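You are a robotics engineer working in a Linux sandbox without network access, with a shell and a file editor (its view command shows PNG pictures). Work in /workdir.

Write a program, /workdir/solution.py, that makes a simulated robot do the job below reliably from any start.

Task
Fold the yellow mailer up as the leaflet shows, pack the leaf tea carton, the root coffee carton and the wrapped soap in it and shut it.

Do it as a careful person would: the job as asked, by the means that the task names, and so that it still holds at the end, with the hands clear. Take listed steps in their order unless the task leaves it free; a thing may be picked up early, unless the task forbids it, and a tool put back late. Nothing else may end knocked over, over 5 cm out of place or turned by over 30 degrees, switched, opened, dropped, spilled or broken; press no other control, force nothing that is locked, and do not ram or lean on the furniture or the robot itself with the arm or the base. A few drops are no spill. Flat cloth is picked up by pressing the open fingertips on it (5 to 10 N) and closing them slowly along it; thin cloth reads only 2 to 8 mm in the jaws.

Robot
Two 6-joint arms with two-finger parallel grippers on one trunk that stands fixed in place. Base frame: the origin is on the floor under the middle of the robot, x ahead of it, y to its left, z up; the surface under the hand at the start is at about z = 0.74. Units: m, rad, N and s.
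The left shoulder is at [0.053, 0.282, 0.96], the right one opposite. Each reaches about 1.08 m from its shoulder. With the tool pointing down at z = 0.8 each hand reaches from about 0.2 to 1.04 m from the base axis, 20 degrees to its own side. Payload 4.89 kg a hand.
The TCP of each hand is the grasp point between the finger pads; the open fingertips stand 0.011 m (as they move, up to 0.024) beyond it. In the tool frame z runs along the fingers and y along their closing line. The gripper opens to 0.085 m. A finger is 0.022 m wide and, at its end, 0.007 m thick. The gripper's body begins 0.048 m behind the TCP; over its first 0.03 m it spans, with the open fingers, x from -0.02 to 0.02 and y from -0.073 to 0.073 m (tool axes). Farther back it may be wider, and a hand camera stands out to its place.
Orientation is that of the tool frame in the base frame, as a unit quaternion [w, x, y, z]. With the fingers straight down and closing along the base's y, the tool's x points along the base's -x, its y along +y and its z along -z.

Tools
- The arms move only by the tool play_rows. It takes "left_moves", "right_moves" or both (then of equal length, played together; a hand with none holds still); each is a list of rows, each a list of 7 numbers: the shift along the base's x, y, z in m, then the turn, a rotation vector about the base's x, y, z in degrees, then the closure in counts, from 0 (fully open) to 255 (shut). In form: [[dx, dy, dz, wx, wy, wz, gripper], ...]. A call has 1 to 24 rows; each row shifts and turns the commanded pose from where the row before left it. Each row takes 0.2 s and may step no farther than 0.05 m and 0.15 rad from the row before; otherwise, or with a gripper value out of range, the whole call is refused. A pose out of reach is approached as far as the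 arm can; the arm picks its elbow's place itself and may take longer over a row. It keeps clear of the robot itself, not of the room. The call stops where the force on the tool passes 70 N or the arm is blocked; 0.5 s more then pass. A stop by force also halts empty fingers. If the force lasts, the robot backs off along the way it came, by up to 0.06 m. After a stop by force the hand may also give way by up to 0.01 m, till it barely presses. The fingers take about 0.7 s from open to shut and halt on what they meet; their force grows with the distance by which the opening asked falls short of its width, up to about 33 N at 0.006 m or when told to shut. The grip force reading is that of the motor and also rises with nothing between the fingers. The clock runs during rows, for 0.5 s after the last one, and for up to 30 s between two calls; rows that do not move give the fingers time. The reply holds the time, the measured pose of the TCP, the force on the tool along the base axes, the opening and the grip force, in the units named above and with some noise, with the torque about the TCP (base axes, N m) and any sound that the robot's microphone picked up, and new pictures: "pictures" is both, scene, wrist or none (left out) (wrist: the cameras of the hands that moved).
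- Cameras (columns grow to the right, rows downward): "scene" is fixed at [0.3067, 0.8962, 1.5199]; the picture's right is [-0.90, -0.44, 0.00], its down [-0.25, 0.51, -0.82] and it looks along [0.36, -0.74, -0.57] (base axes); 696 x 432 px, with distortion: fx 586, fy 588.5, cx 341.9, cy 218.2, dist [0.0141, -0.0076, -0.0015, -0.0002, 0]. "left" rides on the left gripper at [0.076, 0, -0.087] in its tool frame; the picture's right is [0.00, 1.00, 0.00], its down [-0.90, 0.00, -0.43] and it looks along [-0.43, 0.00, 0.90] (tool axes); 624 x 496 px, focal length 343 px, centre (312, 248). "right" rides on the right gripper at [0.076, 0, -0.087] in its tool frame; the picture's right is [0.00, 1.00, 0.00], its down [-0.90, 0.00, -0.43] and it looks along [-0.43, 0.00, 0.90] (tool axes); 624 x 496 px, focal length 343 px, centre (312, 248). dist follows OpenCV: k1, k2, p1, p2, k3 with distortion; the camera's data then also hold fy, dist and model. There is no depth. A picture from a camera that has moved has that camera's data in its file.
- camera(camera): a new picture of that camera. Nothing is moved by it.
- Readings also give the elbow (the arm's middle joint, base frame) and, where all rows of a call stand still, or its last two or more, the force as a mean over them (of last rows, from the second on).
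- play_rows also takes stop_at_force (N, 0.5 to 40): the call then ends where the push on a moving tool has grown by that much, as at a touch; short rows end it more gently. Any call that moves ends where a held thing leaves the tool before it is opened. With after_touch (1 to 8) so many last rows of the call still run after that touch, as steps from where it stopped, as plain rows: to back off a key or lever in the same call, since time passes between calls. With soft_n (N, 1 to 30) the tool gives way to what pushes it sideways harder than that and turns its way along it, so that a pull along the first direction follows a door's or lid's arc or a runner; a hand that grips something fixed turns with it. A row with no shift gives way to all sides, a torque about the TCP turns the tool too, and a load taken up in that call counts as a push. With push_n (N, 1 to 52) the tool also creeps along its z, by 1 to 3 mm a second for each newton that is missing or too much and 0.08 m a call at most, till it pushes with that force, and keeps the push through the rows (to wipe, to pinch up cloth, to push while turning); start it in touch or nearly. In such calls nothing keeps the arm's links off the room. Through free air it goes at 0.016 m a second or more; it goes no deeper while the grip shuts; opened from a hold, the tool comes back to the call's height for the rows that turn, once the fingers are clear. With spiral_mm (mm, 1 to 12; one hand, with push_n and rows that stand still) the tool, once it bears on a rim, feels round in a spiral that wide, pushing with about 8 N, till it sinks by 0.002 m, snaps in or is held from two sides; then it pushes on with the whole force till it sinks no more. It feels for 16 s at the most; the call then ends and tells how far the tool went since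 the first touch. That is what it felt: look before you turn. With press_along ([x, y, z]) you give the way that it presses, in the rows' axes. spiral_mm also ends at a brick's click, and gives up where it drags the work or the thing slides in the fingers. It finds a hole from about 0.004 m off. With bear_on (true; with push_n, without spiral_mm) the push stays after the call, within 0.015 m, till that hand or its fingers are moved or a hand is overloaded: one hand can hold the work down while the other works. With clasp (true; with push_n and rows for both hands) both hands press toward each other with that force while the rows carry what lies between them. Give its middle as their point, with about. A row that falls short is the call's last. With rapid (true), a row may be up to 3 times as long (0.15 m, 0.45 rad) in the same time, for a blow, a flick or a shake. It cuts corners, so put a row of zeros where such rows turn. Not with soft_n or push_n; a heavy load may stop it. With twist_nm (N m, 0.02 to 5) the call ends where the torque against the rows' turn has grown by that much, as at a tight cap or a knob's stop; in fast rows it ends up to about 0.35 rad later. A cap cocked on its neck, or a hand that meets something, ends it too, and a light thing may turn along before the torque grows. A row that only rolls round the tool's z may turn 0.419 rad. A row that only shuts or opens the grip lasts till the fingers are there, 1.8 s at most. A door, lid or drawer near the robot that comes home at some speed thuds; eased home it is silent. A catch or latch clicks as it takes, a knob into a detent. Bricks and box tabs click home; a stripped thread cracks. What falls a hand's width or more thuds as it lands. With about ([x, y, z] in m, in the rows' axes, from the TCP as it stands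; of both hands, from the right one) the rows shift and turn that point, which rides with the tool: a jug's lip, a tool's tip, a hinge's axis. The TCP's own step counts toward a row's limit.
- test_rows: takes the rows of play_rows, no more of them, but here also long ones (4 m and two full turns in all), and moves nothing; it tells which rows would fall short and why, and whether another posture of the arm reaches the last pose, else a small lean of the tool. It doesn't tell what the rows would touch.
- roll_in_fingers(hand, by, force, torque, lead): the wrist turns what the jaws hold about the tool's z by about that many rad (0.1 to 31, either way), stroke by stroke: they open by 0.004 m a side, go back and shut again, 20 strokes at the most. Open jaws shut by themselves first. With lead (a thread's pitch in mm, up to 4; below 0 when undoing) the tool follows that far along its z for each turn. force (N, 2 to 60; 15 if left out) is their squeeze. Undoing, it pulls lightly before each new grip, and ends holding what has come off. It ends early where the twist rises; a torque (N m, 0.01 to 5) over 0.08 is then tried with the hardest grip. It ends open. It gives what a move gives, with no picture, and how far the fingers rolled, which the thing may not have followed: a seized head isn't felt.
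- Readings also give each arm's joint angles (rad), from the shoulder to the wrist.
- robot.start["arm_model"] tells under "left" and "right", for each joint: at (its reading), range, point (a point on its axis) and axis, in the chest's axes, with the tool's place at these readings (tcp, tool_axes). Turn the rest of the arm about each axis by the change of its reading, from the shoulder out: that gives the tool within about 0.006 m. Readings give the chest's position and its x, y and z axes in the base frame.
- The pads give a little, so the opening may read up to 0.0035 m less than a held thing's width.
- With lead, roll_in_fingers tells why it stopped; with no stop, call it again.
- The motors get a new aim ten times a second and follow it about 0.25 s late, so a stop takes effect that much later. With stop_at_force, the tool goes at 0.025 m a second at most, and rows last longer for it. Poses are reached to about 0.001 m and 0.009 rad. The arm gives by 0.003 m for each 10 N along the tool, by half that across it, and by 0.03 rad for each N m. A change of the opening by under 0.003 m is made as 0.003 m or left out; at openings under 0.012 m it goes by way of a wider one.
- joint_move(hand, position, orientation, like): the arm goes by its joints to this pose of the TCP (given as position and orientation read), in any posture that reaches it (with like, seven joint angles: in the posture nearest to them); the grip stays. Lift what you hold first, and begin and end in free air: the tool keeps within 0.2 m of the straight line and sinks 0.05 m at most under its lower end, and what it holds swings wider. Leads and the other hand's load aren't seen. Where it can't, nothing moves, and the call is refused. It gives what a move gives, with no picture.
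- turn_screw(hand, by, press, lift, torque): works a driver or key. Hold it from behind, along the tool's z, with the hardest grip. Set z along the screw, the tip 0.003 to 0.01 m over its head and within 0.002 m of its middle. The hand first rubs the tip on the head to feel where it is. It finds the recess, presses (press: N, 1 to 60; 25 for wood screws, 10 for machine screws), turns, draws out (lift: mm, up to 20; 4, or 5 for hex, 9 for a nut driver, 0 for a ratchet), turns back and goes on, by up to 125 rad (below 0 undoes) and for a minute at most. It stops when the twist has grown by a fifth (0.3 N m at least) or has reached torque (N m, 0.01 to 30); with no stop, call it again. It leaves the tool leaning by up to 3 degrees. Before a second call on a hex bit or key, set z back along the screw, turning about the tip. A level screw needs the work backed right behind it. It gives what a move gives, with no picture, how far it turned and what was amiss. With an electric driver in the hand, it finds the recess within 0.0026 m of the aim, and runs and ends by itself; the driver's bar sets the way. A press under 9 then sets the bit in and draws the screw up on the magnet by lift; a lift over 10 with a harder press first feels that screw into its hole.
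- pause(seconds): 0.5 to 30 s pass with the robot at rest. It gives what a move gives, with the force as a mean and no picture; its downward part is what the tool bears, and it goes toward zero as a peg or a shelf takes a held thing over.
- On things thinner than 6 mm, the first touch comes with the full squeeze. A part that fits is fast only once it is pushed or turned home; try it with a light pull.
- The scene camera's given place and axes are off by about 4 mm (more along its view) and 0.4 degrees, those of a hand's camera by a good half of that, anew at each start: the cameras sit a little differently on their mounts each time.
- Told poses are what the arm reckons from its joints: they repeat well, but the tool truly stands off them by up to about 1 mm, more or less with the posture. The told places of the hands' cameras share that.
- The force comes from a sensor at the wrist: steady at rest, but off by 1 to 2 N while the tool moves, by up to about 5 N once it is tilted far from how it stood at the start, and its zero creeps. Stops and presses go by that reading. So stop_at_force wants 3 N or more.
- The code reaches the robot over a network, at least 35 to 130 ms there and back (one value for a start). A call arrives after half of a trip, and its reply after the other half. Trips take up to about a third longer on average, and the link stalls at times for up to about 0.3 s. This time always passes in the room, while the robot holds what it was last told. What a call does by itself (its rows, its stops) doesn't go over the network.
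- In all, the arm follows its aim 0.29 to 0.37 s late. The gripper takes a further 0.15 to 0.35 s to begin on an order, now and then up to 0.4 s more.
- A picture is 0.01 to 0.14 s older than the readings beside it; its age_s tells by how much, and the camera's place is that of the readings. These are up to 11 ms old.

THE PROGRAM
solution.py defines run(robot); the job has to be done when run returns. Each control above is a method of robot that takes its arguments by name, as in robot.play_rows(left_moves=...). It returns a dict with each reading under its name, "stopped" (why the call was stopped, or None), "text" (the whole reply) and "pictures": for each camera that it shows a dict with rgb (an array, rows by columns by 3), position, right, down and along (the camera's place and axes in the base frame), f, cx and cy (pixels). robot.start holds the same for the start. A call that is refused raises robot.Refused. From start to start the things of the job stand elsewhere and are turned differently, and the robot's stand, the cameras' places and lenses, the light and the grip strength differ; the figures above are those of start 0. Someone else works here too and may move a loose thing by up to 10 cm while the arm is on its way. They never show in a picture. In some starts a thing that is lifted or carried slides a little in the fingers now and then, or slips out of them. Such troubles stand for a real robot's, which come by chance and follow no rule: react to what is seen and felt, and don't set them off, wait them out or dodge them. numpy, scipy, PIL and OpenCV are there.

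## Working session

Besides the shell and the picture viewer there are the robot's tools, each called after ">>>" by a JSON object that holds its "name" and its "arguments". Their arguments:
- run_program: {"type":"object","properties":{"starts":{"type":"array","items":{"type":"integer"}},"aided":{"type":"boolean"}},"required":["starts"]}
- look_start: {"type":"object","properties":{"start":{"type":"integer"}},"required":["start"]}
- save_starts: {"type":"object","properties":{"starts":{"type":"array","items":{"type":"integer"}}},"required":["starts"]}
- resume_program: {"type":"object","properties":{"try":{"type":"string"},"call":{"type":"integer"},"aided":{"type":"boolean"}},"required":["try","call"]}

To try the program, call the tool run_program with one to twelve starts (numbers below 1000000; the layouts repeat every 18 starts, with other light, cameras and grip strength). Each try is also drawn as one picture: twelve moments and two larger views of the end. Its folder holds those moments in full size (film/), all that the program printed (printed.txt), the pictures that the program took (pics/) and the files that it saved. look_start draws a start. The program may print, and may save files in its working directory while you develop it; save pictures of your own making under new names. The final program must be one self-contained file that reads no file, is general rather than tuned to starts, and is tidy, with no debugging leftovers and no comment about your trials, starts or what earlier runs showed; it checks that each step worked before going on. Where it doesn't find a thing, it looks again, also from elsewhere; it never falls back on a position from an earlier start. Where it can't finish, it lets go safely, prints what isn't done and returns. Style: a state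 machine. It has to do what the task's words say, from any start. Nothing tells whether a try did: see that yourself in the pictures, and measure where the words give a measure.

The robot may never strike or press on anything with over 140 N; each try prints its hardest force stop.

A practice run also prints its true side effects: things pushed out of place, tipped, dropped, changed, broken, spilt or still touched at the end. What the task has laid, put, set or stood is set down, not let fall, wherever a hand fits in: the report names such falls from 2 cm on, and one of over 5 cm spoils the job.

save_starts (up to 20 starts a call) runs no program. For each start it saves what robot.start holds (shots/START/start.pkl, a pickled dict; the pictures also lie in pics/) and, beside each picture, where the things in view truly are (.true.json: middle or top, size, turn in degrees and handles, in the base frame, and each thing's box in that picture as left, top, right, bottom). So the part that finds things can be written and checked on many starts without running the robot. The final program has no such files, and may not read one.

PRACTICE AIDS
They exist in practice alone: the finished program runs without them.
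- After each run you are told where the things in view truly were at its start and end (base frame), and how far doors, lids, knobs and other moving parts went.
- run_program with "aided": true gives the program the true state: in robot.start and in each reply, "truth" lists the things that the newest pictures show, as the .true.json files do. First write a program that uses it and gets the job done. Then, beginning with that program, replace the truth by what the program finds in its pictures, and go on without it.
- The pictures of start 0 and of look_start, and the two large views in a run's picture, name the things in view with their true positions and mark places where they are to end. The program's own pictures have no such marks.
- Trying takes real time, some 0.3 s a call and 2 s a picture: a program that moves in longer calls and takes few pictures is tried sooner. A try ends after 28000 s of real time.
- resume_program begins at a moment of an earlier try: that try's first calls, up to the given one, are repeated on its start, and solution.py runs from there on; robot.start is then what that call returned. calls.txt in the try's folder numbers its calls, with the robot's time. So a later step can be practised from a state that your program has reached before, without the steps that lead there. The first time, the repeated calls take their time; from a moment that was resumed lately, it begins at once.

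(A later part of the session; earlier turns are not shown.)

>>> {"name": "run_program", "arguments": {"starts": [62,63,64,65,66,67,68,69,70,71,73,74]}}

```text
start 62: the program ran to its end; ended at 712 s after 436 calls; force stops 0; side effects: none; picture: runs/053_start62/film.png
truly, at the start (base frame, m): yellow mailer middle [0.754, 0.049, 0.741], turned -97.0 degrees; leaf tea carton middle [0.681, 0.331, 0.75], turned 164.0 degrees; yellow mailer inside top [0.758, 0.048, 0.743], turned -97.0 degrees; root coffee carton middle [0.694, -0.244, 0.75], turned 153.0 degrees; wrapped soap middle [0.922, -0.177, 0.749], turned 75.0 degrees; yellow mailer right inner wall middle [0.73, -0.146, 0.741], turned to 0.0 degrees (shut 90.0, open 0.0); yellow mailer right front ear middle [0.657, -0.059, 0.741], turned to -0.0 degrees (shut 90.0, open 0.0); yellow mailer right wall top middle [0.734, -0.113, 0.741], turned to 0.0 degrees (shut 90.0, open 0.0); yellow mailer right outer wall middle [0.738, -0.079, 0.741], turned to -0.0 degrees (shut 90.0, open 0.0); crank knob middle [0.722, -0.425, 0.754], turned -90.0 degrees; yellow mailer left front ear middle [0.686, 0.177, 0.741], turned to -0.0 degrees (shut 90.0, open 0.0); yellow mailer right back ear middle [0.822, -0.079, 0.741], turned to 0.0 degrees (shut 90.0, open 0.0); yellow mailer left inner wall middle [0.777, 0.244, 0.741], turned to 0.0 degrees (shut 90.0, open 0.0); yellow mailer left wall top middle [0.773, 0.211, 0.741], turned to 0.0 degrees (shut 90.0, open 0.0); mill drawer middle [0.703, -0.505, 0.758], turned -90.0 degrees; yellow mailer left outer wall middle [0.769, 0.177, 0.741], turned to -0.0 degrees (shut 90.0, open 0.0)
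truly, at the end (base frame, m): yellow mailer left wall top middle [0.673, 0.137, 0.803], turned to 81.6 degrees (shut 90.0, open 0.0); yellow mailer right wall top middle [0.672, -0.054, 0.802], turned to 93.7 degrees (shut 90.0, open 0.0); yellow mailer left outer wall middle [0.673, 0.14, 0.772], turned to 89.6 degrees (shut 90.0, open 0.0); yellow mailer right outer wall middle [0.672, -0.057, 0.772], turned to 89.6 degrees (shut 90.0, open 0.0); yellow mailer left inner wall middle [0.673, 0.133, 0.774], turned to 97.6 degrees (shut 90.0, open 0.0); yellow mailer left lid wing middle [0.673, 0.127, 0.778], turned to 93.4 degrees (shut 90.0, open 0.0); yellow mailer right inner wall middle [0.672, -0.05, 0.772], turned to 85.6 degrees (shut 90.0, open 0.0); yellow mailer right lid wing middle [0.673, -0.044, 0.778], turned to 92.8 degrees (shut 90.0, open 0.0); yellow mailer lid middle [0.672, 0.041, 0.801], turned to 90.8 degrees (shut 90.0, open 0.0); yellow mailer tuck flap middle [0.621, 0.042, 0.772], turned to 88.8 degrees (shut 90.0, open 0.0); yellow mailer front wall middle [0.618, 0.042, 0.772], turned to 89.2 degrees (shut 90.0, open 0.0); yellow mailer back wall middle [0.726, 0.041, 0.772], turned to 91.2 degrees (shut 90.0, open 0.0); crank knob middle [0.722, -0.425, 0.754], turned -90.0 degrees; knurled nut middle [0.812, -0.425, 0.748], turned -90.0 degrees; mill drawer middle [0.703, -0.505, 0.758], turned -90.0 degrees; mill hopper middle [0.897, -0.48, 0.765], turned -90.0 degrees
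truly, parts that move: yellow mailer right inner wall turns from 90 (shut) to 0 (open) degrees: 0 at the start, 0 to 108.6 on the way, 85.6 at the end; yellow mailer right front ear turns from 90 (shut) to 0 (open) degrees: -0 at the start, -48.4 to 155.8 on the way, 89.5 at the end; yellow mailer right wall top turns from 90 (shut) to 0 (open) degrees: 0 at the start, -0.1 to 98.9 on the way, 93.7 at the end; yellow mailer right outer wall turns from 90 (shut) to 0 (open) degrees: -0 at the start, -0 to 90.4 on the way, 89.6 at the end; yellow mailer left front ear turns from 90 (shut) to 0 (open) degrees: -0 at the start, -48.4 to 157 on the way, 89.5 at the end; yellow mailer right back ear turns from 90 (shut) to 0 (open) degrees: 0 at the start, -35.6 to 154.6 on the way, 89.5 at the end; yellow mailer left inner wall turns from 90 (shut) to 0 (open) degrees: 0 at the start, 0 to 108.6 on the way, 97.6 at the end; yellow mailer left wall top turns from 90 (shut) to 0 (open) degrees: 0 at the start, -0.1 to 98.6 on the way, 81.6 at the end
The mailer is folded, packed and shut.

start 63: the program ran to its end; ended at 698 s after 417 calls; force stops 0; side effects: none; picture: runs/053_start63/film.png
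truly, at the start (base frame, m): yellow mailer middle [0.736, 0.125, 0.741], turned -111.0 degrees; leaf tea carton middle [0.9, 0.383, 0.75], turned 174.0 degrees; yellow mailer inside top [0.74, 0.123, 0.743], turned -111.0 degrees; root coffee carton middle [0.682, -0.168, 0.75], turned 1.0 degrees; wrapped soap middle [0.947, -0.106, 0.749], turned 152.0 degrees; crank knob middle [0.722, -0.325, 0.754], turned -90.0 degrees; yellow mailer left front ear middle [0.701, 0.265, 0.741], turned to -0.0 degrees (shut 90.0, open 0.0); yellow mailer front wall middle [0.657, 0.155, 0.741], turned to 0.0 degrees (shut 90.0, open 0.0); knurled nut middle [0.812, -0.325, 0.748], turned -90.0 degrees; mill drawer middle [0.703, -0.405, 0.758], turned -90.0 degrees; yellow mailer left outer wall middle [0.782, 0.245, 0.741], turned to -0.0 degrees (shut 90.0, open 0.0); yellow mailer left wall top middle [0.795, 0.277, 0.741], turned to 0.0 degrees (shut 90.0, open 0.0); yellow mailer right inner wall middle [0.665, -0.058, 0.741], turned to 0.0 degrees (shut 90.0, open 0.0); yellow mailer left inner wall middle [0.807, 0.308, 0.741], turned to 0.0 degrees (shut 90.0, open 0.0); yellow mailer right wall top middle [0.677, -0.027, 0.741], turned to 0.0 degrees (shut 90.0, open 0.0); yellow mailer right front ear middle [0.616, 0.044, 0.741], turned to -0.0 degrees (shut 90.0, open 0.0)
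truly, at the end (base frame, m): yellow mailer middle [0.67, 0.122, 0.741], turned -91.0 degrees; yellow mailer left wall top middle [0.671, 0.217, 0.803], turned to 87.1 degrees (shut 90.0, open 0.0); yellow mailer right wall top middle [0.669, 0.027, 0.802], turned to 93.7 degrees (shut 90.0, open 0.0); yellow mailer left outer wall middle [0.671, 0.22, 0.772], turned to 89.6 degrees (shut 90.0, open 0.0); yellow mailer right outer wall middle [0.669, 0.023, 0.772], turned to 89.6 degrees (shut 90.0, open 0.0); yellow mailer left lid wing middle [0.672, 0.209, 0.778], turned to 89.5 degrees (shut 90.0, open 0.0); yellow mailer left inner wall middle [0.671, 0.213, 0.773], turned to 92.3 degrees (shut 90.0, open 0.0); yellow mailer right lid wing middle [0.67, 0.035, 0.778], turned to 90.1 degrees (shut 90.0, open 0.0); yellow mailer right inner wall middle [0.669, 0.031, 0.772], turned to 85.6 degrees (shut 90.0, open 0.0); crank knob middle [0.722, -0.325, 0.754], turned -90.0 degrees; yellow mailer lid middle [0.67, 0.122, 0.8], turned to 91.4 degrees (shut 90.0, open 0.0); yellow mailer front wall middle [0.615, 0.122, 0.772], turned to 89.3 degrees (shut 90.0, open 0.0); yellow mailer back wall middle [0.723, 0.121, 0.772], turned to 91.1 degrees (shut 90.0, open 0.0); knurled nut middle [0.812, -0.325, 0.748], turned -90.0 degrees; mill drawer middle [0.703, -0.405, 0.758], turned -90.0 degrees; mill hopper middle [0.897, -0.38, 0.765], turned -90.0 degrees
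truly, parts that move: yellow mailer left front ear turns from 90 (shut) to 0 (open) degrees: -0 at the start, -49.1 to 161.1 on the way, 89.5 at the end; yellow mailer front wall turns from 90 (shut) to 0 (open) degrees: 0 at the start, -3 to 152.4 on the way, 89.3 at the end; yellow mailer left outer wall turns from 90 (shut) to 0 (open) degrees: -0 at the start, -0 to 90.1 on the way, 89.6 at the end; yellow mailer left wall top turns from 90 (shut) to 0 (open) degrees: 0 at the start, -0.1 to 97.7 on the way, 87.1 at the end; yellow mailer right inner wall turns from 90 (shut) to 0 (open) degrees: 0 at the start, 0 to 108.2 on the way, 85.6 at the end; yellow mailer left inner wall turns from 90 (shut) to 0 (open) degrees: 0 at the start, 0 to 107.7 on the way, 92.3 at the end; yellow mailer right wall top turns from 90 (shut) to 0 (open) degrees: 0 at the start, -0.1 to 99 on the way, 93.7 at the end; yellow mailer right front ear turns from 90 (shut) to 0 (open) degrees: -0 at the start, -49.1 to 156.6 on the way, 89.5 at the end
The mailer is folded, packed and shut.

start 64: the program ran to its end; ended at 693 s after 418 calls; force stops 0; side effects: none; picture: runs/053_start64/film.png
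truly, at the start (base frame, m): yellow mailer middle [0.772, 0.152, 0.741], turned -85.0 degrees; leaf tea carton middle [0.992, 0.375, 0.75], turned 24.0 degrees; yellow mailer inside top [0.776, 0.153, 0.743], turned -85.0 degrees; root coffee carton middle [0.789, -0.168, 0.75], turned -173.0 degrees; wrapped soap middle [0.947, -0.05, 0.749], turned -126.0 degrees; yellow mailer left front ear middle [0.679, 0.263, 0.741], turned to -0.0 degrees (shut 90.0, open 0.0); yellow mailer left inner wall middle [0.755, 0.348, 0.741], turned to 0.0 degrees (shut 90.0, open 0.0); yellow mailer left wall top middle [0.758, 0.315, 0.741], turned to 0.0 degrees (shut 90.0, open 0.0); yellow mailer left outer wall middle [0.761, 0.281, 0.741], turned to -0.0 degrees (shut 90.0, open 0.0); yellow mailer front wall middle [0.688, 0.145, 0.741], turned to 0.0 degrees (shut 90.0, open 0.0); yellow mailer left back ear middle [0.844, 0.278, 0.741], turned to 0.0 degrees (shut 90.0, open 0.0); yellow mailer back wall middle [0.856, 0.16, 0.741], turned to -0.0 degrees (shut 90.0, open 0.0); yellow mailer left lid wing middle [0.929, 0.276, 0.741], turned to 0.0 degrees (shut 90.0, open 0.0); yellow mailer right front ear middle [0.699, 0.027, 0.741], turned to -0.0 degrees (shut 90.0, open 0.0); yellow mailer right inner wall middle [0.789, -0.043, 0.741], turned to 0.0 degrees (shut 90.0, open 0.0); yellow mailer right wall top middle [0.786, -0.01, 0.741], turned to 0.0 degrees (shut 90.0, open 0.0)
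truly, at the end (base frame, m): yellow mailer left wall top middle [0.722, 0.245, 0.803], turned to 85.6 degrees (shut 90.0, open 0.0); yellow mailer right wall top middle [0.722, 0.054, 0.802], turned to 94.9 degrees (shut 90.0, open 0.0); yellow mailer left outer wall middle [0.722, 0.248, 0.772], turned to 89.6 degrees (shut 90.0, open 0.0); yellow mailer right outer wall middle [0.722, 0.051, 0.772], turned to 89.6 degrees (shut 90.0, open 0.0); yellow mailer left inner wall middle [0.722, 0.241, 0.773], turned to 93.7 degrees (shut 90.0, open 0.0); yellow mailer right lid wing middle [0.723, 0.062, 0.778], turned to 88.1 degrees (shut 90.0, open 0.0); yellow mailer right inner wall middle [0.722, 0.058, 0.772], turned to 85.4 degrees (shut 90.0, open 0.0); yellow mailer left lid wing middle [0.723, 0.235, 0.778], turned to 93.2 degrees (shut 90.0, open 0.0); yellow mailer lid middle [0.722, 0.15, 0.8], turned to 91.3 degrees (shut 90.0, open 0.0); yellow mailer back wall middle [0.775, 0.15, 0.772], turned to 91.2 degrees (shut 90.0, open 0.0); yellow mailer tuck flap middle [0.671, 0.149, 0.771], turned to 88.3 degrees (shut 90.0, open 0.0); yellow mailer front wall middle [0.668, 0.149, 0.772], turned to 89.2 degrees (shut 90.0, open 0.0); crank knob middle [0.772, -0.325, 0.754], turned -90.0 degrees; knurled nut middle [0.862, -0.325, 0.748], turned -90.0 degrees; mill drawer middle [0.753, -0.405, 0.758], turned -90.0 degrees; mill hopper middle [0.947, -0.38, 0.765], turned -90.0 degrees
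truly, parts that move: yellow mailer left front ear turns from 90 (shut) to 0 (open) degrees: -0 at the start, -40.8 to 156.5 on the way, 89.5 at the end; yellow mailer left inner wall turns from 90 (shut) to 0 (open) degrees: 0 at the start, 0 to 108.2 on the way, 93.7 at the end; yellow mailer left wall top turns from 90 (shut) to 0 (open) degrees: 0 at the start, -0.1 to 98.2 on the way, 85.6 at the end; yellow mailer left outer wall turns from 90 (shut) to 0 (open) degrees: -0 at the start, -0 to 90.2 on the way, 89.6 at the end; yellow mailer front wall turns from 90 (shut) to 0 (open) degrees: 0 at the start, -2.8 to 150.2 on the way, 89.2 at the end; yellow mailer left back ear turns from 90 (shut) to 0 (open) degrees: 0 at the start, -43.9 to 153 on the way, 89.5 at the end; yellow mailer back wall turns from 90 (shut) to 0 (open) degrees: -0 at the start, -0.3 to 150.9 on the way, 91.2 at the end; yellow mailer left lid wing turns from 90 (shut) to 0 (open) degrees: 0 at the start, -2.3 to 160 on the way, 93.2 at the end
The mailer is folded, packed and shut.

start 65: the program ran to its end; ended at 760 s after 495 calls; force stops 0; side effects: none; picture: runs/053_start65/film.png
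truly, at the start (base frame, m): yellow mailer middle [0.77, 0.107, 0.741], turned -118.0 degrees; leaf tea carton middle [0.735, 0.371, 0.75], turned 110.0 degrees; yellow mailer inside top [0.773, 0.105, 0.743], turned -118.0 degrees; root coffee carton middle [0.964, -0.152, 0.75], turned -48.0 degrees; wrapped soap middle [0.759, -0.144, 0.749], turned -89.0 degrees; yellow mailer right inner wall middle [0.676, -0.066, 0.741], turned to 0.0 degrees (shut 90.0, open 0.0); yellow mailer right wall top middle [0.692, -0.037, 0.741], turned to 0.0 degrees (shut 90.0, open 0.0); yellow mailer right front ear middle [0.64, 0.042, 0.741], turned to -0.0 degrees (shut 90.0, open 0.0); yellow mailer right outer wall middle [0.708, -0.007, 0.741], turned to -0.0 degrees (shut 90.0, open 0.0); yellow mailer front wall middle [0.695, 0.147, 0.741], turned to 0.0 degrees (shut 90.0, open 0.0); yellow mailer left front ear middle [0.753, 0.25, 0.741], turned to -0.0 degrees (shut 90.0, open 0.0); yellow mailer right back ear middle [0.786, -0.037, 0.741], turned to 0.0 degrees (shut 90.0, open 0.0); yellow mailer left outer wall middle [0.831, 0.22, 0.741], turned to -0.0 degrees (shut 90.0, open 0.0); yellow mailer left wall top middle [0.847, 0.25, 0.741], turned to 0.0 degrees (shut 90.0, open 0.0); yellow mailer right lid wing middle [0.865, -0.07, 0.741], turned to 0.0 degrees (shut 90.0, open 0.0); crank knob middle [0.772, -0.375, 0.754], turned -90.0 degrees
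truly, at the end (base frame, m): yellow mailer left wall top middle [0.722, 0.198, 0.803], turned to 81.5 degrees (shut 90.0, open 0.0); yellow mailer right wall top middle [0.721, 0.008, 0.802], turned to 94.9 degrees (shut 90.0, open 0.0); yellow mailer left outer wall middle [0.722, 0.202, 0.772], turned to 89.6 degrees (shut 90.0, open 0.0); yellow mailer right outer wall middle [0.721, 0.005, 0.772], turned to 89.6 degrees (shut 90.0, open 0.0); yellow mailer left inner wall middle [0.722, 0.195, 0.774], turned to 97.7 degrees (shut 90.0, open 0.0); yellow mailer left lid wing middle [0.723, 0.189, 0.779], turned to 93.3 degrees (shut 90.0, open 0.0); yellow mailer right lid wing middle [0.722, 0.017, 0.779], turned to 91.3 degrees (shut 90.0, open 0.0); yellow mailer right inner wall middle [0.721, 0.011, 0.772], turned to 85.4 degrees (shut 90.0, open 0.0); yellow mailer lid middle [0.722, 0.103, 0.801], turned to 90.3 degrees (shut 90.0, open 0.0); yellow mailer tuck flap middle [0.67, 0.103, 0.773], turned to 89.3 degrees (shut 90.0, open 0.0); yellow mailer back wall middle [0.775, 0.103, 0.772], turned to 90.8 degrees (shut 90.0, open 0.0); yellow mailer front wall middle [0.667, 0.103, 0.772], turned to 89.3 degrees (shut 90.0, open 0.0); crank knob middle [0.772, -0.375, 0.754], turned -90.0 degrees; knurled nut middle [0.862, -0.375, 0.748], turned -90.0 degrees; mill drawer middle [0.753, -0.455, 0.758], turned -90.0 degrees; mill hopper middle [0.947, -0.43, 0.765], turned -90.0 degrees
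truly, parts that move: yellow mailer right inner wall turns from 90 (shut) to 0 (open) degrees: 0 at the start, 0 to 108.4 on the way, 85.4 at the end; yellow mailer right wall top turns from 90 (shut) to 0 (open) degrees: 0 at the start, -0.1 to 98.5 on the way, 94.9 at the end; yellow mailer right front ear turns from 90 (shut) to 0 (open) degrees: -0 at the start, -32.2 to 160.8 on the way, 89.5 at the end; yellow mailer right outer wall turns from 90 (shut) to 0 (open) degrees: -0 at the start, -0 to 90.2 on the way, 89.6 at the end; yellow mailer front wall turns from 90 (shut) to 0 (open) degrees: 0 at the start, -2.9 to 148.1 on the way, 89.3 at the end; yellow mailer left front ear turns from 90 (shut) to 0 (open) degrees: -0 at the start, -32.2 to 155.4 on the way, 89.5 at the end; yellow mailer right back ear turns from 90 (shut) to 0 (open) degrees: 0 at the start, -16.1 to 145.8 on the way, 89.5 at the end; yellow mailer left outer wall turns from 90 (shut) to 0 (open) degrees: -0 at the start, -0 to 90.1 on the way, 89.6 at the end
The mailer is folded, packed and shut.

start 66: the program ran to its end; ended at 723 s after 447 calls; force stops 0; side effects: none; picture: runs/053_start66/film.png
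truly, at the start (base frame, m): yellow mailer middle [0.746, -0.083, 0.741], turned -100.0 degrees; leaf tea carton middle [0.788, 0.2, 0.75], turned -14.0 degrees; yellow mailer inside top [0.75, -0.084, 0.743], turned -100.0 degrees; root coffee carton middle [0.694, -0.37, 0.75], turned 76.0 degrees; wrapped soap middle [0.904, -0.327, 0.749], turned -179.0 degrees; yellow mailer right inner wall middle [0.711, -0.276, 0.741], turned to 0.0 degrees (shut 90.0, open 0.0); yellow mailer right wall top middle [0.717, -0.243, 0.741], turned to 0.0 degrees (shut 90.0, open 0.0); crank knob middle [0.722, -0.525, 0.754], turned -90.0 degrees; yellow mailer right outer wall middle [0.723, -0.21, 0.741], turned to -0.0 degrees (shut 90.0, open 0.0); yellow mailer left front ear middle [0.685, 0.048, 0.741], turned to -0.0 degrees (shut 90.0, open 0.0); yellow mailer right back ear middle [0.807, -0.215, 0.741], turned to 0.0 degrees (shut 90.0, open 0.0); knurled nut middle [0.812, -0.525, 0.748], turned -90.0 degrees; yellow mailer right front ear middle [0.643, -0.185, 0.741], turned to -0.0 degrees (shut 90.0, open 0.0); yellow mailer front wall middle [0.663, -0.068, 0.741], turned to 0.0 degrees (shut 90.0, open 0.0); yellow mailer right lid wing middle [0.892, -0.22, 0.741], turned to 0.0 degrees (shut 90.0, open 0.0); mill drawer middle [0.703, -0.605, 0.758], turned -90.0 degrees
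truly, at the end (base frame, m): yellow mailer middle [0.675, -0.075, 0.742], turned -89.0 degrees; yellow mailer right wall top middle [0.677, -0.171, 0.803], turned to 82.4 degrees (shut 90.0, open 0.0); yellow mailer left wall top middle [0.673, 0.02, 0.802], turned to 94.9 degrees (shut 90.0, open 0.0); yellow mailer right outer wall middle [0.677, -0.174, 0.772], turned to 89.6 degrees (shut 90.0, open 0.0); yellow mailer left outer wall middle [0.673, 0.023, 0.772], turned to 89.6 degrees (shut 90.0, open 0.0); yellow mailer right inner wall middle [0.677, -0.167, 0.773], turned to 96.9 degrees (shut 90.0, open 0.0); yellow mailer left lid wing middle [0.674, 0.012, 0.778], turned to 88.8 degrees (shut 90.0, open 0.0); yellow mailer left inner wall middle [0.673, 0.016, 0.772], turned to 85.4 degrees (shut 90.0, open 0.0); yellow mailer right lid wing middle [0.677, -0.162, 0.778], turned to 91.0 degrees (shut 90.0, open 0.0); crank knob middle [0.722, -0.525, 0.754], turned -90.0 degrees; yellow mailer lid middle [0.675, -0.075, 0.8], turned to 91.3 degrees (shut 90.0, open 0.0); yellow mailer back wall middle [0.728, -0.075, 0.772], turned to 91.2 degrees (shut 90.0, open 0.0); yellow mailer tuck flap middle [0.624, -0.076, 0.771], turned to 88.3 degrees (shut 90.0, open 0.0); yellow mailer front wall middle [0.621, -0.076, 0.772], turned to 89.2 degrees (shut 90.0, open 0.0); knurled nut middle [0.812, -0.525, 0.748], turned -90.0 degrees; mill drawer middle [0.703, -0.605, 0.758], turned -90.0 degrees
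truly, parts that move: yellow mailer right inner wall turns from 90 (shut) to 0 (open) degrees: 0 at the start, 0 to 109.1 on the way, 96.9 at the end; yellow mailer right wall top turns from 90 (shut) to 0 (open) degrees: 0 at the start, -0.1 to 98.5 on the way, 82.4 at the end; yellow mailer right outer wall turns from 90 (shut) to 0 (open) degrees: -0 at the start, -0 to 90 on the way, 89.6 at the end; yellow mailer left front ear turns from 90 (shut) to 0 (open) degrees: -0 at the start, -36 to 157.2 on the way, 89.5 at the end; yellow mailer right back ear turns from 90 (shut) to 0 (open) degrees: 0 at the start, -55.6 to 152.9 on the way, 89.5 at the end; yellow mailer right front ear turns from 90 (shut) to 0 (open) degrees: -0 at the start, -36 to 156.1 on the way, 89.5 at the end; yellow mailer front wall turns from 90 (shut) to 0 (open) degrees: 0 at the start, -2.9 to 149 on the way, 89.2 at the end; yellow mailer right lid wing turns from 90 (shut) to 0 (open) degrees: 0 at the start, -2.6 to 156.3 on the way, 91 at the end
The mailer is folded, packed and shut.

start 67: the program ran to its end; ended at 760 s after 461 calls; force stops 0; side effects: none; picture: runs/053_start67/film.png
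truly, at the start (base frame, m): yellow mailer middle [0.746, 0.081, 0.741], turned -104.0 degrees; leaf tea carton middle [0.669, 0.309, 0.75], turned 71.0 degrees; yellow mailer inside top [0.75, 0.08, 0.743], turned -104.0 degrees; root coffee carton middle [0.664, -0.228, 0.75], turned -154.0 degrees; wrapped soap middle [0.887, -0.157, 0.749], turned 119.0 degrees; yellow mailer left front ear middle [0.693, 0.216, 0.741], turned to -0.0 degrees (shut 90.0, open 0.0); yellow mailer right inner wall middle [0.7, -0.11, 0.741], turned to 0.0 degrees (shut 90.0, open 0.0); yellow mailer right wall top middle [0.708, -0.078, 0.741], turned to 0.0 degrees (shut 90.0, open 0.0); yellow mailer right front ear middle [0.637, -0.015, 0.741], turned to -0.0 degrees (shut 90.0, open 0.0); yellow mailer right outer wall middle [0.716, -0.045, 0.741], turned to -0.0 degrees (shut 90.0, open 0.0); yellow mailer front wall middle [0.664, 0.1, 0.741], turned to 0.0 degrees (shut 90.0, open 0.0); yellow mailer left outer wall middle [0.776, 0.206, 0.741], turned to -0.0 degrees (shut 90.0, open 0.0); yellow mailer left wall top middle [0.784, 0.239, 0.741], turned to 0.0 degrees (shut 90.0, open 0.0); yellow mailer left inner wall middle [0.792, 0.271, 0.741], turned to 0.0 degrees (shut 90.0, open 0.0); yellow mailer right back ear middle [0.799, -0.054, 0.741], turned to 0.0 degrees (shut 90.0, open 0.0); crank knob middle [0.722, -0.375, 0.754], turned -90.0 degrees
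truly, at the end (base frame, m): yellow mailer left wall top middle [0.674, 0.169, 0.803], turned to 81.3 degrees (shut 90.0, open 0.0); yellow mailer right wall top middle [0.674, -0.021, 0.802], turned to 94.9 degrees (shut 90.0, open 0.0); yellow mailer right outer wall middle [0.674, -0.024, 0.772], turned to 89.6 degrees (shut 90.0, open 0.0); yellow mailer left outer wall middle [0.674, 0.173, 0.772], turned to 89.6 degrees (shut 90.0, open 0.0); yellow mailer right lid wing middle [0.675, -0.013, 0.778], turned to 89.5 degrees (shut 90.0, open 0.0); yellow mailer left inner wall middle [0.674, 0.166, 0.774], turned to 97.9 degrees (shut 90.0, open 0.0); yellow mailer right inner wall middle [0.674, -0.018, 0.772], turned to 85.4 degrees (shut 90.0, open 0.0); yellow mailer left lid wing middle [0.675, 0.16, 0.779], turned to 92.6 degrees (shut 90.0, open 0.0); yellow mailer lid middle [0.675, 0.074, 0.801], turned to 90.6 degrees (shut 90.0, open 0.0); crank knob middle [0.722, -0.375, 0.754], turned -90.0 degrees; yellow mailer tuck flap middle [0.623, 0.074, 0.772], turned to 89.0 degrees (shut 90.0, open 0.0); yellow mailer back wall middle [0.728, 0.074, 0.772], turned to 91.2 degrees (shut 90.0, open 0.0); yellow mailer front wall middle [0.62, 0.074, 0.772], turned to 89.2 degrees (shut 90.0, open 0.0); knurled nut middle [0.812, -0.375, 0.748], turned -90.0 degrees; mill drawer middle [0.703, -0.455, 0.758], turned -90.0 degrees; mill hopper middle [0.897, -0.43, 0.765], turned -90.0 degrees
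truly, parts that move: yellow mailer left front ear turns from 90 (shut) to 0 (open) degrees: -0 at the start, -39.8 to 156.3 on the way, 89.5 at the end; yellow mailer right inner wall turns from 90 (shut) to 0 (open) degrees: 0 at the start, 0 to 104.2 on the way, 85.4 at the end; yellow mailer right wall top turns from 90 (shut) to 0 (open) degrees: 0 at the start, -0.1 to 98.8 on the way, 94.9 at the end; yellow mailer right front ear turns from 90 (shut) to 0 (open) degrees: -0 at the start, -39.8 to 159.6 on the way, 89.5 at the end; yellow mailer right outer wall turns from 90 (shut) to 0 (open) degrees: -0 at the start, -0 to 90.1 on the way, 89.6 at the end; yellow mailer front wall turns from 90 (shut) to 0 (open) degrees: 0 at the start, -2.8 to 150 on the way, 89.2 at the end; yellow mailer left outer wall turns from 90 (shut) to 0 (open) degrees: -0 at the start, -0 to 90.3 on the way, 89.6 at the end; yellow mailer left wall top turns from 90 (shut) to 0 (open) degrees: 0 at the start, -0.1 to 98.8 on the way, 81.3 at the end
The mailer is folded, packed and shut.

start 68: the program ran to its end; ended at 703 s after 422 calls; force stops 0; side effects: none; picture: runs/053_start68/film.png
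truly, at the start (base frame, m): yellow mailer middle [0.767, 0.013, 0.741], turned -114.0 degrees; leaf tea carton middle [0.71, 0.298, 0.75], turned 81.0 degrees; yellow mailer inside top [0.771, 0.011, 0.743], turned -114.0 degrees; root coffee carton middle [0.721, -0.274, 0.75], turned -60.0 degrees; wrapped soap middle [0.881, -0.254, 0.749], turned -94.0 degrees; crank knob middle [0.772, -0.425, 0.754], turned -90.0 degrees; mill drawer middle [0.753, -0.505, 0.758], turned -90.0 degrees; yellow mailer right inner wall middle [0.689, -0.167, 0.741], turned to 0.0 degrees (shut 90.0, open 0.0); yellow mailer front wall middle [0.69, 0.047, 0.741], turned to 0.0 degrees (shut 90.0, open 0.0); yellow mailer left front ear middle [0.738, 0.155, 0.741], turned to -0.0 degrees (shut 90.0, open 0.0); yellow mailer right wall top middle [0.702, -0.136, 0.741], turned to 0.0 degrees (shut 90.0, open 0.0); knurled nut middle [0.862, -0.425, 0.748], turned -90.0 degrees; yellow mailer right outer wall middle [0.715, -0.105, 0.741], turned to -0.0 degrees (shut 90.0, open 0.0); yellow mailer right back ear middle [0.796, -0.129, 0.741], turned to 0.0 degrees (shut 90.0, open 0.0); yellow mailer right front ear middle [0.643, -0.063, 0.741], turned to -0.0 degrees (shut 90.0, open 0.0); yellow mailer left outer wall middle [0.819, 0.131, 0.741], turned to -0.0 degrees (shut 90.0, open 0.0)
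truly, at the end (base frame, m): yellow mailer left wall top middle [0.722, 0.099, 0.803], turned to 81.4 degrees (shut 90.0, open 0.0); yellow mailer right wall top middle [0.735, -0.091, 0.802], turned to 94.9 degrees (shut 90.0, open 0.0); yellow mailer left outer wall middle [0.722, 0.102, 0.772], turned to 89.6 degrees (shut 90.0, open 0.0); yellow mailer right outer wall middle [0.735, -0.094, 0.772], turned to 89.6 degrees (shut 90.0, open 0.0); yellow mailer left inner wall middle [0.723, 0.095, 0.774], turned to 97.9 degrees (shut 90.0, open 0.0); yellow mailer right lid wing middle [0.735, -0.083, 0.778], turned to 89.3 degrees (shut 90.0, open 0.0); yellow mailer left lid wing middle [0.724, 0.091, 0.778], turned to 90.8 degrees (shut 90.0, open 0.0); yellow mailer right inner wall middle [0.734, -0.087, 0.772], turned to 85.1 degrees (shut 90.0, open 0.0); crank knob middle [0.772, -0.425, 0.754], turned -90.0 degrees; yellow mailer lid middle [0.729, 0.004, 0.8], turned to 91.5 degrees (shut 90.0, open 0.0); yellow mailer back wall middle [0.782, 0.008, 0.772], turned to 91.0 degrees (shut 90.0, open 0.0); yellow mailer front wall middle [0.674, 0.001, 0.772], turned to 89.4 degrees (shut 90.0, open 0.0); yellow mailer tuck flap middle [0.677, 0.001, 0.771], turned to 88.1 degrees (shut 90.0, open 0.0); knurled nut middle [0.862, -0.425, 0.748], turned -90.0 degrees; mill drawer middle [0.753, -0.505, 0.758], turned -90.0 degrees; mill hopper middle [0.947, -0.48, 0.765], turned -90.0 degrees
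truly, parts that move: yellow mailer right inner wall turns from 90 (shut) to 0 (open) degrees: 0 at the start, 0 to 108.7 on the way, 85.1 at the end; yellow mailer front wall turns from 90 (shut) to 0 (open) degrees: 0 at the start, -2.9 to 151.4 on the way, 89.4 at the end; yellow mailer left front ear turns from 90 (shut) to 0 (open) degrees: -0 at the start, -45.4 to 155 on the way, 89.5 at the end; yellow mailer right wall top turns from 90 (shut) to 0 (open) degrees: 0 at the start, -0.1 to 98.8 on the way, 94.9 at the end; yellow mailer right outer wall turns from 90 (shut) to 0 (open) degrees: -0 at the start, -0 to 90.3 on the way, 89.6 at the end; yellow mailer right back ear turns from 90 (shut) to 0 (open) degrees: 0 at the start, -35.9 to 153.6 on the way, 89.5 at the end; yellow mailer right front ear turns from 90 (shut) to 0 (open) degrees: -0 at the start, -45.4 to 156.2 on the way, 89.5 at the end; yellow mailer left outer wall turns from 90 (shut) to 0 (open) degrees: -0 at the start, -0 to 90.3 on the way, 89.6 at the end
The mailer is folded, packed and shut.

start 69: the program ran to its end; ended at 702 s after 439 calls; force stops 0; side effects: none; picture: runs/053_start69/film.png
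truly, at the start (base frame, m): yellow mailer middle [0.704, 0.074, 0.741], turned -71.0 degrees; leaf tea carton middle [0.772, 0.347, 0.75], turned -105.0 degrees; yellow mailer inside top [0.707, 0.075, 0.743], turned -71.0 degrees; root coffee carton middle [0.721, -0.262, 0.75], turned -152.0 degrees; wrapped soap middle [0.829, -0.247, 0.749], turned 138.0 degrees; yellow mailer left inner wall middle [0.64, 0.259, 0.741], turned to 0.0 degrees (shut 90.0, open 0.0); yellow mailer left wall top middle [0.651, 0.228, 0.741], turned to 0.0 degrees (shut 90.0, open 0.0); yellow mailer left outer wall middle [0.662, 0.196, 0.741], turned to -0.0 degrees (shut 90.0, open 0.0); yellow mailer left back ear middle [0.744, 0.213, 0.741], turned to 0.0 degrees (shut 90.0, open 0.0); yellow mailer left front ear middle [0.586, 0.159, 0.741], turned to -0.0 degrees (shut 90.0, open 0.0); yellow mailer left lid wing middle [0.827, 0.232, 0.741], turned to 0.0 degrees (shut 90.0, open 0.0); crank knob middle [0.722, -0.425, 0.754], turned -90.0 degrees; yellow mailer back wall middle [0.784, 0.101, 0.741], turned to -0.0 degrees (shut 90.0, open 0.0); yellow mailer front wall middle [0.624, 0.046, 0.741], turned to -0.0 degrees (shut 90.0, open 0.0); yellow mailer lid middle [0.862, 0.128, 0.741], turned to -0.0 degrees (shut 90.0, open 0.0); yellow mailer right front ear middle [0.664, -0.065, 0.741], turned to -0.0 degrees (shut 90.0, open 0.0)
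truly, at the end (base frame, m): yellow mailer left wall top middle [0.672, 0.159, 0.803], turned to 85.5 degrees (shut 90.0, open 0.0); yellow mailer right wall top middle [0.671, -0.032, 0.802], turned to 94.9 degrees (shut 90.0, open 0.0); yellow mailer left outer wall middle [0.673, 0.162, 0.772], turned to 89.6 degrees (shut 90.0, open 0.0); yellow mailer right outer wall middle [0.671, -0.035, 0.772], turned to 89.6 degrees (shut 90.0, open 0.0); yellow mailer left inner wall middle [0.672, 0.155, 0.773], turned to 93.8 degrees (shut 90.0, open 0.0); yellow mailer right inner wall middle [0.671, -0.028, 0.772], turned to 85.4 degrees (shut 90.0, open 0.0); yellow mailer left lid wing middle [0.673, 0.149, 0.778], turned to 92.7 degrees (shut 90.0, open 0.0); yellow mailer right lid wing middle [0.672, -0.023, 0.778], turned to 92.7 degrees (shut 90.0, open 0.0); yellow mailer lid middle [0.672, 0.063, 0.8], turned to 91.1 degrees (shut 90.0, open 0.0); yellow mailer back wall middle [0.725, 0.063, 0.772], turned to 91.2 degrees (shut 90.0, open 0.0); yellow mailer tuck flap middle [0.62, 0.064, 0.771], turned to 88.5 degrees (shut 90.0, open 0.0); yellow mailer front wall middle [0.617, 0.064, 0.772], turned to 89.2 degrees (shut 90.0, open 0.0); crank knob middle [0.722, -0.425, 0.754], turned -90.0 degrees; knurled nut middle [0.812, -0.425, 0.748], turned -90.0 degrees; mill drawer middle [0.703, -0.505, 0.758], turned -90.0 degrees; mill hopper middle [0.897, -0.48, 0.765], turned -90.0 degrees
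truly, parts that move: yellow mailer left inner wall turns from 90 (shut) to 0 (open) degrees: 0 at the start, 0 to 109.5 on the way, 93.8 at the end; yellow mailer left wall top turns from 90 (shut) to 0 (open) degrees: 0 at the start, -0.1 to 98 on the way, 85.5 at the end; yellow mailer left outer wall turns from 90 (shut) to 0 (open) degrees: -0 at the start, -0 to 90.4 on the way, 89.6 at the end; yellow mailer left back ear turns from 90 (shut) to 0 (open) degrees: 0 at the start, -40.1 to 153.9 on the way, 89.5 at the end; yellow mailer left front ear turns from 90 (shut) to 0 (open) degrees: -0 at the start, -32.1 to 157.9 on the way, 89.5 at the end; yellow mailer left lid wing turns from 90 (shut) to 0 (open) degrees: 0 at the start, -2.6 to 158.9 on the way, 92.7 at the end; yellow mailer back wall turns from 90 (shut) to 0 (open) degrees: -0 at the start, -0.4 to 150 on the way, 91.2 at the end; yellow mailer front wall turns from 90 (shut) to 0 (open) degrees: -0 at the start, -2.9 to 148.1 on the way, 89.2 at the end
The mailer is folded, packed and shut.

start 70: the program ran to its end; ended at 692 s after 416 calls; force stops 0; side effects: none; picture: runs/053_start70/film.png
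truly, at the start (base frame, m): yellow mailer middle [0.734, -0.038, 0.741], turned -111.0 degrees; leaf tea carton middle [0.732, 0.34, 0.75], turned -123.0 degrees; yellow mailer inside top [0.738, -0.039, 0.743], turned -111.0 degrees; root coffee carton middle [0.674, -0.37, 0.75], turned 125.0 degrees; wrapped soap middle [0.795, -0.288, 0.749], turned -99.0 degrees; crank knob middle [0.722, -0.525, 0.754], turned -90.0 degrees; yellow mailer right inner wall middle [0.664, -0.221, 0.741], turned to 0.0 degrees (shut 90.0, open 0.0); knurled nut middle [0.812, -0.525, 0.748], turned -90.0 degrees; yellow mailer right wall top middle [0.676, -0.19, 0.741], turned to 0.0 degrees (shut 90.0, open 0.0); mill drawer middle [0.703, -0.605, 0.758], turned -90.0 degrees; yellow mailer right back ear middle [0.77, -0.178, 0.741], turned to 0.0 degrees (shut 90.0, open 0.0); yellow mailer right outer wall middle [0.688, -0.158, 0.741], turned to -0.0 degrees (shut 90.0, open 0.0); yellow mailer left front ear middle [0.699, 0.103, 0.741], turned to -0.0 degrees (shut 90.0, open 0.0); yellow mailer right lid wing middle [0.852, -0.2, 0.741], turned to 0.0 degrees (shut 90.0, open 0.0); yellow mailer front wall middle [0.656, -0.008, 0.741], turned to 0.0 degrees (shut 90.0, open 0.0); mill hopper middle [0.897, -0.58, 0.765], turned -90.0 degrees
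truly, at the end (base frame, m): yellow mailer left wall top middle [0.674, 0.061, 0.802], turned to 94.9 degrees (shut 90.0, open 0.0); yellow mailer right wall top middle [0.678, -0.13, 0.803], turned to 81.4 degrees (shut 90.0, open 0.0); yellow mailer left outer wall middle [0.674, 0.064, 0.772], turned to 89.6 degrees (shut 90.0, open 0.0); yellow mailer right outer wall middle [0.678, -0.133, 0.772], turned to 89.6 degrees (shut 90.0, open 0.0); yellow mailer left lid wing middle [0.675, 0.053, 0.778], turned to 89.7 degrees (shut 90.0, open 0.0); yellow mailer left inner wall middle [0.674, 0.058, 0.772], turned to 85.4 degrees (shut 90.0, open 0.0); yellow mailer right inner wall middle [0.677, -0.126, 0.774], turned to 97.9 degrees (shut 90.0, open 0.0); yellow mailer right lid wing middle [0.678, -0.121, 0.778], turned to 90.6 degrees (shut 90.0, open 0.0); yellow mailer lid middle [0.676, -0.034, 0.8], turned to 91.2 degrees (shut 90.0, open 0.0); yellow mailer back wall middle [0.729, -0.033, 0.772], turned to 91.2 degrees (shut 90.0, open 0.0); yellow mailer tuck flap middle [0.624, -0.035, 0.771], turned to 88.4 degrees (shut 90.0, open 0.0); yellow mailer front wall middle [0.621, -0.035, 0.772], turned to 89.2 degrees (shut 90.0, open 0.0); crank knob middle [0.722, -0.525, 0.754], turned -90.0 degrees; knurled nut middle [0.812, -0.525, 0.748], turned -90.0 degrees; mill drawer middle [0.703, -0.605, 0.758], turned -90.0 degrees; mill hopper middle [0.897, -0.58, 0.765], turned -90.0 degrees
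truly, parts that move: yellow mailer right inner wall turns from 90 (shut) to 0 (open) degrees: 0 at the start, 0 to 109 on the way, 97.9 at the end; yellow mailer right wall top turns from 90 (shut) to 0 (open) degrees: 0 at the start, -0.1 to 98.8 on the way, 81.4 at the end; yellow mailer right back ear turns from 90 (shut) to 0 (open) degrees: 0 at the start, -36.3 to 152.5 on the way, 89.5 at the end; yellow mailer right outer wall turns from 90 (shut) to 0 (open) degrees: -0 at the start, -0 to 90.3 on the way, 89.6 at the end; yellow mailer left front ear turns from 90 (shut) to 0 (open) degrees: -0 at the start, -56.2 to 157.5 on the way, 89.5 at the end; yellow mailer right lid wing turns from 90 (shut) to 0 (open) degrees: 0 at the start, -2.4 to 158.4 on the way, 90.6 at the end; yellow mailer front wall turns from 90 (shut) to 0 (open) degrees: 0 at the start, -3.1 to 154.4 on the way, 89.2 at the end; yellow mailer right front ear turns from 90 (shut) to 0 (open) degrees: -0 at the start, -56.2 to 158.1 on the way, 89.5 at the end
The mailer is folded, packed and shut.

start 71: the program ran to its end; ended at 709 s after 429 calls; force stops 0; side effects: none; picture: runs/053_start71/film.png
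truly, at the start (base frame, m): yellow mailer middle [0.728, -0.003, 0.741], turned -84.0 degrees; leaf tea carton middle [0.75, 0.333, 0.75], turned 145.0 degrees; yellow mailer inside top [0.732, -0.003, 0.743], turned -84.0 degrees; root coffee carton middle [0.865, -0.213, 0.75], turned -11.0 degrees; wrapped soap middle [0.835, -0.32, 0.749], turned -129.0 degrees; yellow mailer left front ear middle [0.633, 0.106, 0.741], turned to -0.0 degrees (shut 90.0, open 0.0); yellow mailer left inner wall middle [0.707, 0.192, 0.741], turned to 0.0 degrees (shut 90.0, open 0.0); yellow mailer left wall top middle [0.711, 0.159, 0.741], turned to 0.0 degrees (shut 90.0, open 0.0); yellow mailer left outer wall middle [0.714, 0.125, 0.741], turned to -0.0 degrees (shut 90.0, open 0.0); yellow mailer right inner wall middle [0.749, -0.198, 0.741], turned to 0.0 degrees (shut 90.0, open 0.0); yellow mailer front wall middle [0.644, -0.012, 0.741], turned to -0.0 degrees (shut 90.0, open 0.0); yellow mailer right wall top middle [0.745, -0.165, 0.741], turned to 0.0 degrees (shut 90.0, open 0.0); crank knob middle [0.772, -0.475, 0.754], turned -90.0 degrees; yellow mailer right front ear middle [0.658, -0.13, 0.741], turned to -0.0 degrees (shut 90.0, open 0.0); yellow mailer left back ear middle [0.798, 0.124, 0.741], turned to 0.0 degrees (shut 90.0, open 0.0); yellow mailer right outer wall middle [0.741, -0.131, 0.741], turned to -0.0 degrees (shut 90.0, open 0.0)
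truly, at the end (base frame, m): yellow mailer left wall top middle [0.723, 0.097, 0.802], turned to 93.8 degrees (shut 90.0, open 0.0); yellow mailer right wall top middle [0.725, -0.093, 0.803], turned to 83.5 degrees (shut 90.0, open 0.0); yellow mailer left outer wall middle [0.723, 0.1, 0.772], turned to 89.6 degrees (shut 90.0, open 0.0); yellow mailer right outer wall middle [0.725, -0.097, 0.772], turned to 89.6 degrees (shut 90.0, open 0.0); yellow mailer left inner wall middle [0.723, 0.093, 0.772], turned to 85.5 degrees (shut 90.0, open 0.0); yellow mailer left lid wing middle [0.724, 0.088, 0.778], turned to 93.0 degrees (shut 90.0, open 0.0); yellow mailer right inner wall middle [0.725, -0.09, 0.773], turned to 95.8 degrees (shut 90.0, open 0.0); yellow mailer right lid wing middle [0.726, -0.084, 0.778], turned to 93.9 degrees (shut 90.0, open 0.0); yellow mailer lid middle [0.725, 0.002, 0.801], turned to 90.8 degrees (shut 90.0, open 0.0); yellow mailer back wall middle [0.778, 0.002, 0.772], turned to 91.2 degrees (shut 90.0, open 0.0); yellow mailer tuck flap middle [0.673, 0.001, 0.772], turned to 88.8 degrees (shut 90.0, open 0.0); yellow mailer front wall middle [0.67, 0.001, 0.772], turned to 89.2 degrees (shut 90.0, open 0.0); crank knob middle [0.772, -0.475, 0.754], turned -90.0 degrees; knurled nut middle [0.862, -0.475, 0.748], turned -90.0 degrees; mill drawer middle [0.753, -0.555, 0.758], turned -90.0 degrees; mill hopper middle [0.947, -0.53, 0.765], turned -90.0 degrees
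truly, parts that move: yellow mailer left front ear turns from 90 (shut) to 0 (open) degrees: -0 at the start, -32.3 to 155.8 on the way, 89.5 at the end; yellow mailer left inner wall turns from 90 (shut) to 0 (open) degrees: 0 at the start, 0 to 108.2 on the way, 85.5 at the end; yellow mailer left wall top turns from 90 (shut) to 0 (open) degrees: 0 at the start, -0.1 to 98.8 on the way, 93.8 at the end; yellow mailer left outer wall turns from 90 (shut) to 0 (open) degrees: -0 at the start, -0 to 90.4 on the way, 89.6 at the end; yellow mailer right inner wall turns from 90 (shut) to 0 (open) degrees: 0 at the start, 0 to 108.3 on the way, 95.8 at the end; yellow mailer front wall turns from 90 (shut) to 0 (open) degrees: -0 at the start, -2.8 to 148.1 on the way, 89.2 at the end; yellow mailer right wall top turns from 90 (shut) to 0 (open) degrees: 0 at the start, -0.1 to 97.5 on the way, 83.5 at the end; yellow mailer right front ear turns from 90 (shut) to 0 (open) degrees: -0 at the start, -32.3 to 158.6 on the way, 89.5 at the end
The mailer is folded, packed and shut.

start 73: the program ran to its end; ended at 715 s after 443 calls; force stops 0; side effects: none; picture: runs/053_start73/film.png
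truly, at the start (base frame, m): yellow mailer middle [0.756, 0.015, 0.741], turned -112.0 degrees; leaf tea carton middle [0.734, 0.343, 0.75], turned -10.0 degrees; yellow mailer inside top [0.76, 0.013, 0.743], turned -112.0 degrees; root coffee carton middle [0.711, -0.279, 0.75], turned 135.0 degrees; wrapped soap middle [0.805, -0.323, 0.749], turned 159.0 degrees; yellow mailer right inner wall middle [0.681, -0.167, 0.741], turned to 0.0 degrees (shut 90.0, open 0.0); yellow mailer left front ear middle [0.724, 0.156, 0.741], turned to -0.0 degrees (shut 90.0, open 0.0); yellow mailer right wall top middle [0.694, -0.136, 0.741], turned to 0.0 degrees (shut 90.0, open 0.0); yellow mailer front wall middle [0.678, 0.047, 0.741], turned to 0.0 degrees (shut 90.0, open 0.0); yellow mailer right front ear middle [0.634, -0.063, 0.741], turned to -0.0 degrees (shut 90.0, open 0.0); yellow mailer right outer wall middle [0.707, -0.105, 0.741], turned to -0.0 degrees (shut 90.0, open 0.0); yellow mailer left outer wall middle [0.805, 0.134, 0.741], turned to -0.0 degrees (shut 90.0, open 0.0); yellow mailer left wall top middle [0.818, 0.165, 0.741], turned to 0.0 degrees (shut 90.0, open 0.0); yellow mailer right back ear middle [0.788, -0.127, 0.741], turned to 0.0 degrees (shut 90.0, open 0.0)
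truly, at the end (base frame, m): yellow mailer left wall top middle [0.726, 0.104, 0.803], turned to 80.7 degrees (shut 90.0, open 0.0); yellow mailer right wall top middle [0.725, -0.086, 0.802], turned to 94.9 degrees (shut 90.0, open 0.0); yellow mailer right outer wall middle [0.725, -0.089, 0.772], turned to 89.6 degrees (shut 90.0, open 0.0); yellow mailer left outer wall middle [0.726, 0.108, 0.772], turned to 89.6 degrees (shut 90.0, open 0.0); yellow mailer right lid wing middle [0.726, -0.078, 0.778], turned to 88.6 degrees (shut 90.0, open 0.0); yellow mailer left inner wall middle [0.726, 0.101, 0.774], turned to 98.6 degrees (shut 90.0, open 0.0); yellow mailer right inner wall middle [0.725, -0.083, 0.772], turned to 85.5 degrees (shut 90.0, open 0.0); yellow mailer left lid wing middle [0.726, 0.095, 0.778], turned to 94.3 degrees (shut 90.0, open 0.0); yellow mailer lid middle [0.726, 0.009, 0.8], turned to 91.3 degrees (shut 90.0, open 0.0); yellow mailer back wall middle [0.779, 0.009, 0.772], turned to 91.2 degrees (shut 90.0, open 0.0); yellow mailer front wall middle [0.671, 0.009, 0.772], turned to 89.2 degrees (shut 90.0, open 0.0); crank knob middle [0.772, -0.475, 0.754], turned -90.0 degrees; knurled nut middle [0.862, -0.475, 0.748], turned -90.0 degrees; mill drawer middle [0.753, -0.555, 0.758], turned -90.0 degrees; mill hopper middle [0.947, -0.53, 0.765], turned -90.0 degrees
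truly, parts that move: yellow mailer right inner wall turns from 90 (shut) to 0 (open) degrees: 0 at the start, 0 to 108.3 on the way, 85.5 at the end; yellow mailer left front ear turns from 90 (shut) to 0 (open) degrees: -0 at the start, -36.6 to 159.5 on the way, 89.5 at the end; yellow mailer right wall top turns from 90 (shut) to 0 (open) degrees: 0 at the start, -0.1 to 98.4 on the way, 94.9 at the end; yellow mailer front wall turns from 90 (shut) to 0 (open) degrees: 0 at the start, -2.8 to 149.2 on the way, 89.2 at the end; yellow mailer right front ear turns from 90 (shut) to 0 (open) degrees: -0 at the start, -36.6 to 155.2 on the way, 89.5 at the end; yellow mailer right outer wall turns from 90 (shut) to 0 (open) degrees: -0 at the start, -0 to 90.1 on the way, 89.6 at the end; yellow mailer left outer wall turns from 90 (shut) to 0 (open) degrees: -0 at the start, -0 to 90 on the way, 89.6 at the end; yellow mailer left wall top turns from 90 (shut) to 0 (open) degrees: 0 at the start, -0.1 to 95.3 on the way, 80.7 at the end
The mailer is folded, packed and shut.

start 74: the program ran to its end; ended at 732 s after 454 calls; force stops 0; side effects: none; picture: runs/053_start74/film.png
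truly, at the start (base frame, m): yellow mailer middle [0.771, 0.112, 0.741], turned -121.0 degrees; leaf tea carton middle [0.767, 0.505, 0.75], turned 77.0 degrees; yellow mailer inside top [0.774, 0.11, 0.743], turned -121.0 degrees; root coffee carton middle [0.908, -0.17, 0.75], turned 47.0 degrees; wrapped soap middle [1.003, -0.162, 0.749], turned 113.0 degrees; yellow mailer right inner wall middle [0.67, -0.056, 0.741], turned to 0.0 degrees (shut 90.0, open 0.0); yellow mailer right wall top middle [0.687, -0.028, 0.741], turned to 0.0 degrees (shut 90.0, open 0.0); yellow mailer left front ear middle [0.761, 0.256, 0.741], turned to -0.0 degrees (shut 90.0, open 0.0); yellow mailer right outer wall middle [0.704, 0.001, 0.741], turned to -0.0 degrees (shut 90.0, open 0.0); yellow mailer right front ear middle [0.638, 0.053, 0.741], turned to -0.0 degrees (shut 90.0, open 0.0); yellow mailer front wall middle [0.699, 0.155, 0.741], turned to 0.0 degrees (shut 90.0, open 0.0); yellow mailer left outer wall middle [0.837, 0.222, 0.741], turned to -0.0 degrees (shut 90.0, open 0.0); yellow mailer left wall top middle [0.855, 0.252, 0.741], turned to 0.0 degrees (shut 90.0, open 0.0); yellow mailer left inner wall middle [0.872, 0.28, 0.741], turned to 0.0 degrees (shut 90.0, open 0.0); yellow mailer right back ear middle [0.781, -0.033, 0.741], turned to 0.0 degrees (shut 90.0, open 0.0); yellow mailer left back ear middle [0.903, 0.171, 0.741], turned to 0.0 degrees (shut 90.0, open 0.0)
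truly, at the end (base frame, m): yellow mailer right wall top middle [0.724, 0.016, 0.802], turned to 94.9 degrees (shut 90.0, open 0.0); yellow mailer left wall top middle [0.725, 0.207, 0.803], turned to 80.9 degrees (shut 90.0, open 0.0); yellow mailer right outer wall middle [0.724, 0.013, 0.772], turned to 89.6 degrees (shut 90.0, open 0.0); yellow mailer left outer wall middle [0.725, 0.21, 0.772], turned to 89.6 degrees (shut 90.0, open 0.0); yellow mailer left inner wall middle [0.725, 0.203, 0.774], turned to 98.3 degrees (shut 90.0, open 0.0); yellow mailer right inner wall middle [0.724, 0.02, 0.772], turned to 85.3 degrees (shut 90.0, open 0.0); yellow mailer right lid wing middle [0.725, 0.025, 0.778], turned to 92.0 degrees (shut 90.0, open 0.0); yellow mailer left lid wing middle [0.726, 0.198, 0.779], turned to 92.3 degrees (shut 90.0, open 0.0); crank knob middle [0.772, -0.325, 0.754], turned -90.0 degrees; yellow mailer lid middle [0.725, 0.112, 0.801], turned to 90.6 degrees (shut 90.0, open 0.0); yellow mailer back wall middle [0.778, 0.111, 0.772], turned to 91.2 degrees (shut 90.0, open 0.0); yellow mailer tuck flap middle [0.673, 0.112, 0.772], turned to 89.0 degrees (shut 90.0, open 0.0); yellow mailer front wall middle [0.67, 0.112, 0.772], turned to 89.2 degrees (shut 90.0, open 0.0); knurled nut middle [0.862, -0.325, 0.748], turned -90.0 degrees; mill drawer middle [0.753, -0.405, 0.758], turned -90.0 degrees; mill hopper middle [0.947, -0.38, 0.765], turned -90.0 degrees
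truly, parts that move: yellow mailer right inner wall turns from 90 (shut) to 0 (open) degrees: 0 at the start, 0 to 108.7 on the way, 85.3 at the end; yellow mailer right wall top turns from 90 (shut) to 0 (open) degrees: 0 at the start, -0.1 to 98.7 on the way, 94.9 at the end; yellow mailer left front ear turns from 90 (shut) to 0 (open) degrees: -0 at the start, -35.2 to 156.9 on the way, 89.5 at the end; yellow mailer right outer wall turns from 90 (shut) to 0 (open) degrees: -0 at the start, -0 to 90.1 on the way, 89.6 at the end; yellow mailer right front ear turns from 90 (shut) to 0 (open) degrees: -0 at the start, -35.2 to 154 on the way, 89.5 at the end; yellow mailer front wall turns from 90 (shut) to 0 (open) degrees: 0 at the start, -3.1 to 148.8 on the way, 89.2 at the end; yellow mailer left outer wall turns from 90 (shut) to 0 (open) degrees: -0 at the start, -0 to 90 on the way, 89.6 at the end; yellow mailer left wall top turns from 90 (shut) to 0 (open) degrees: 0 at the start, -0.1 to 95.3 on the way, 80.9 at the end
The mailer is folded, packed and shut.
```

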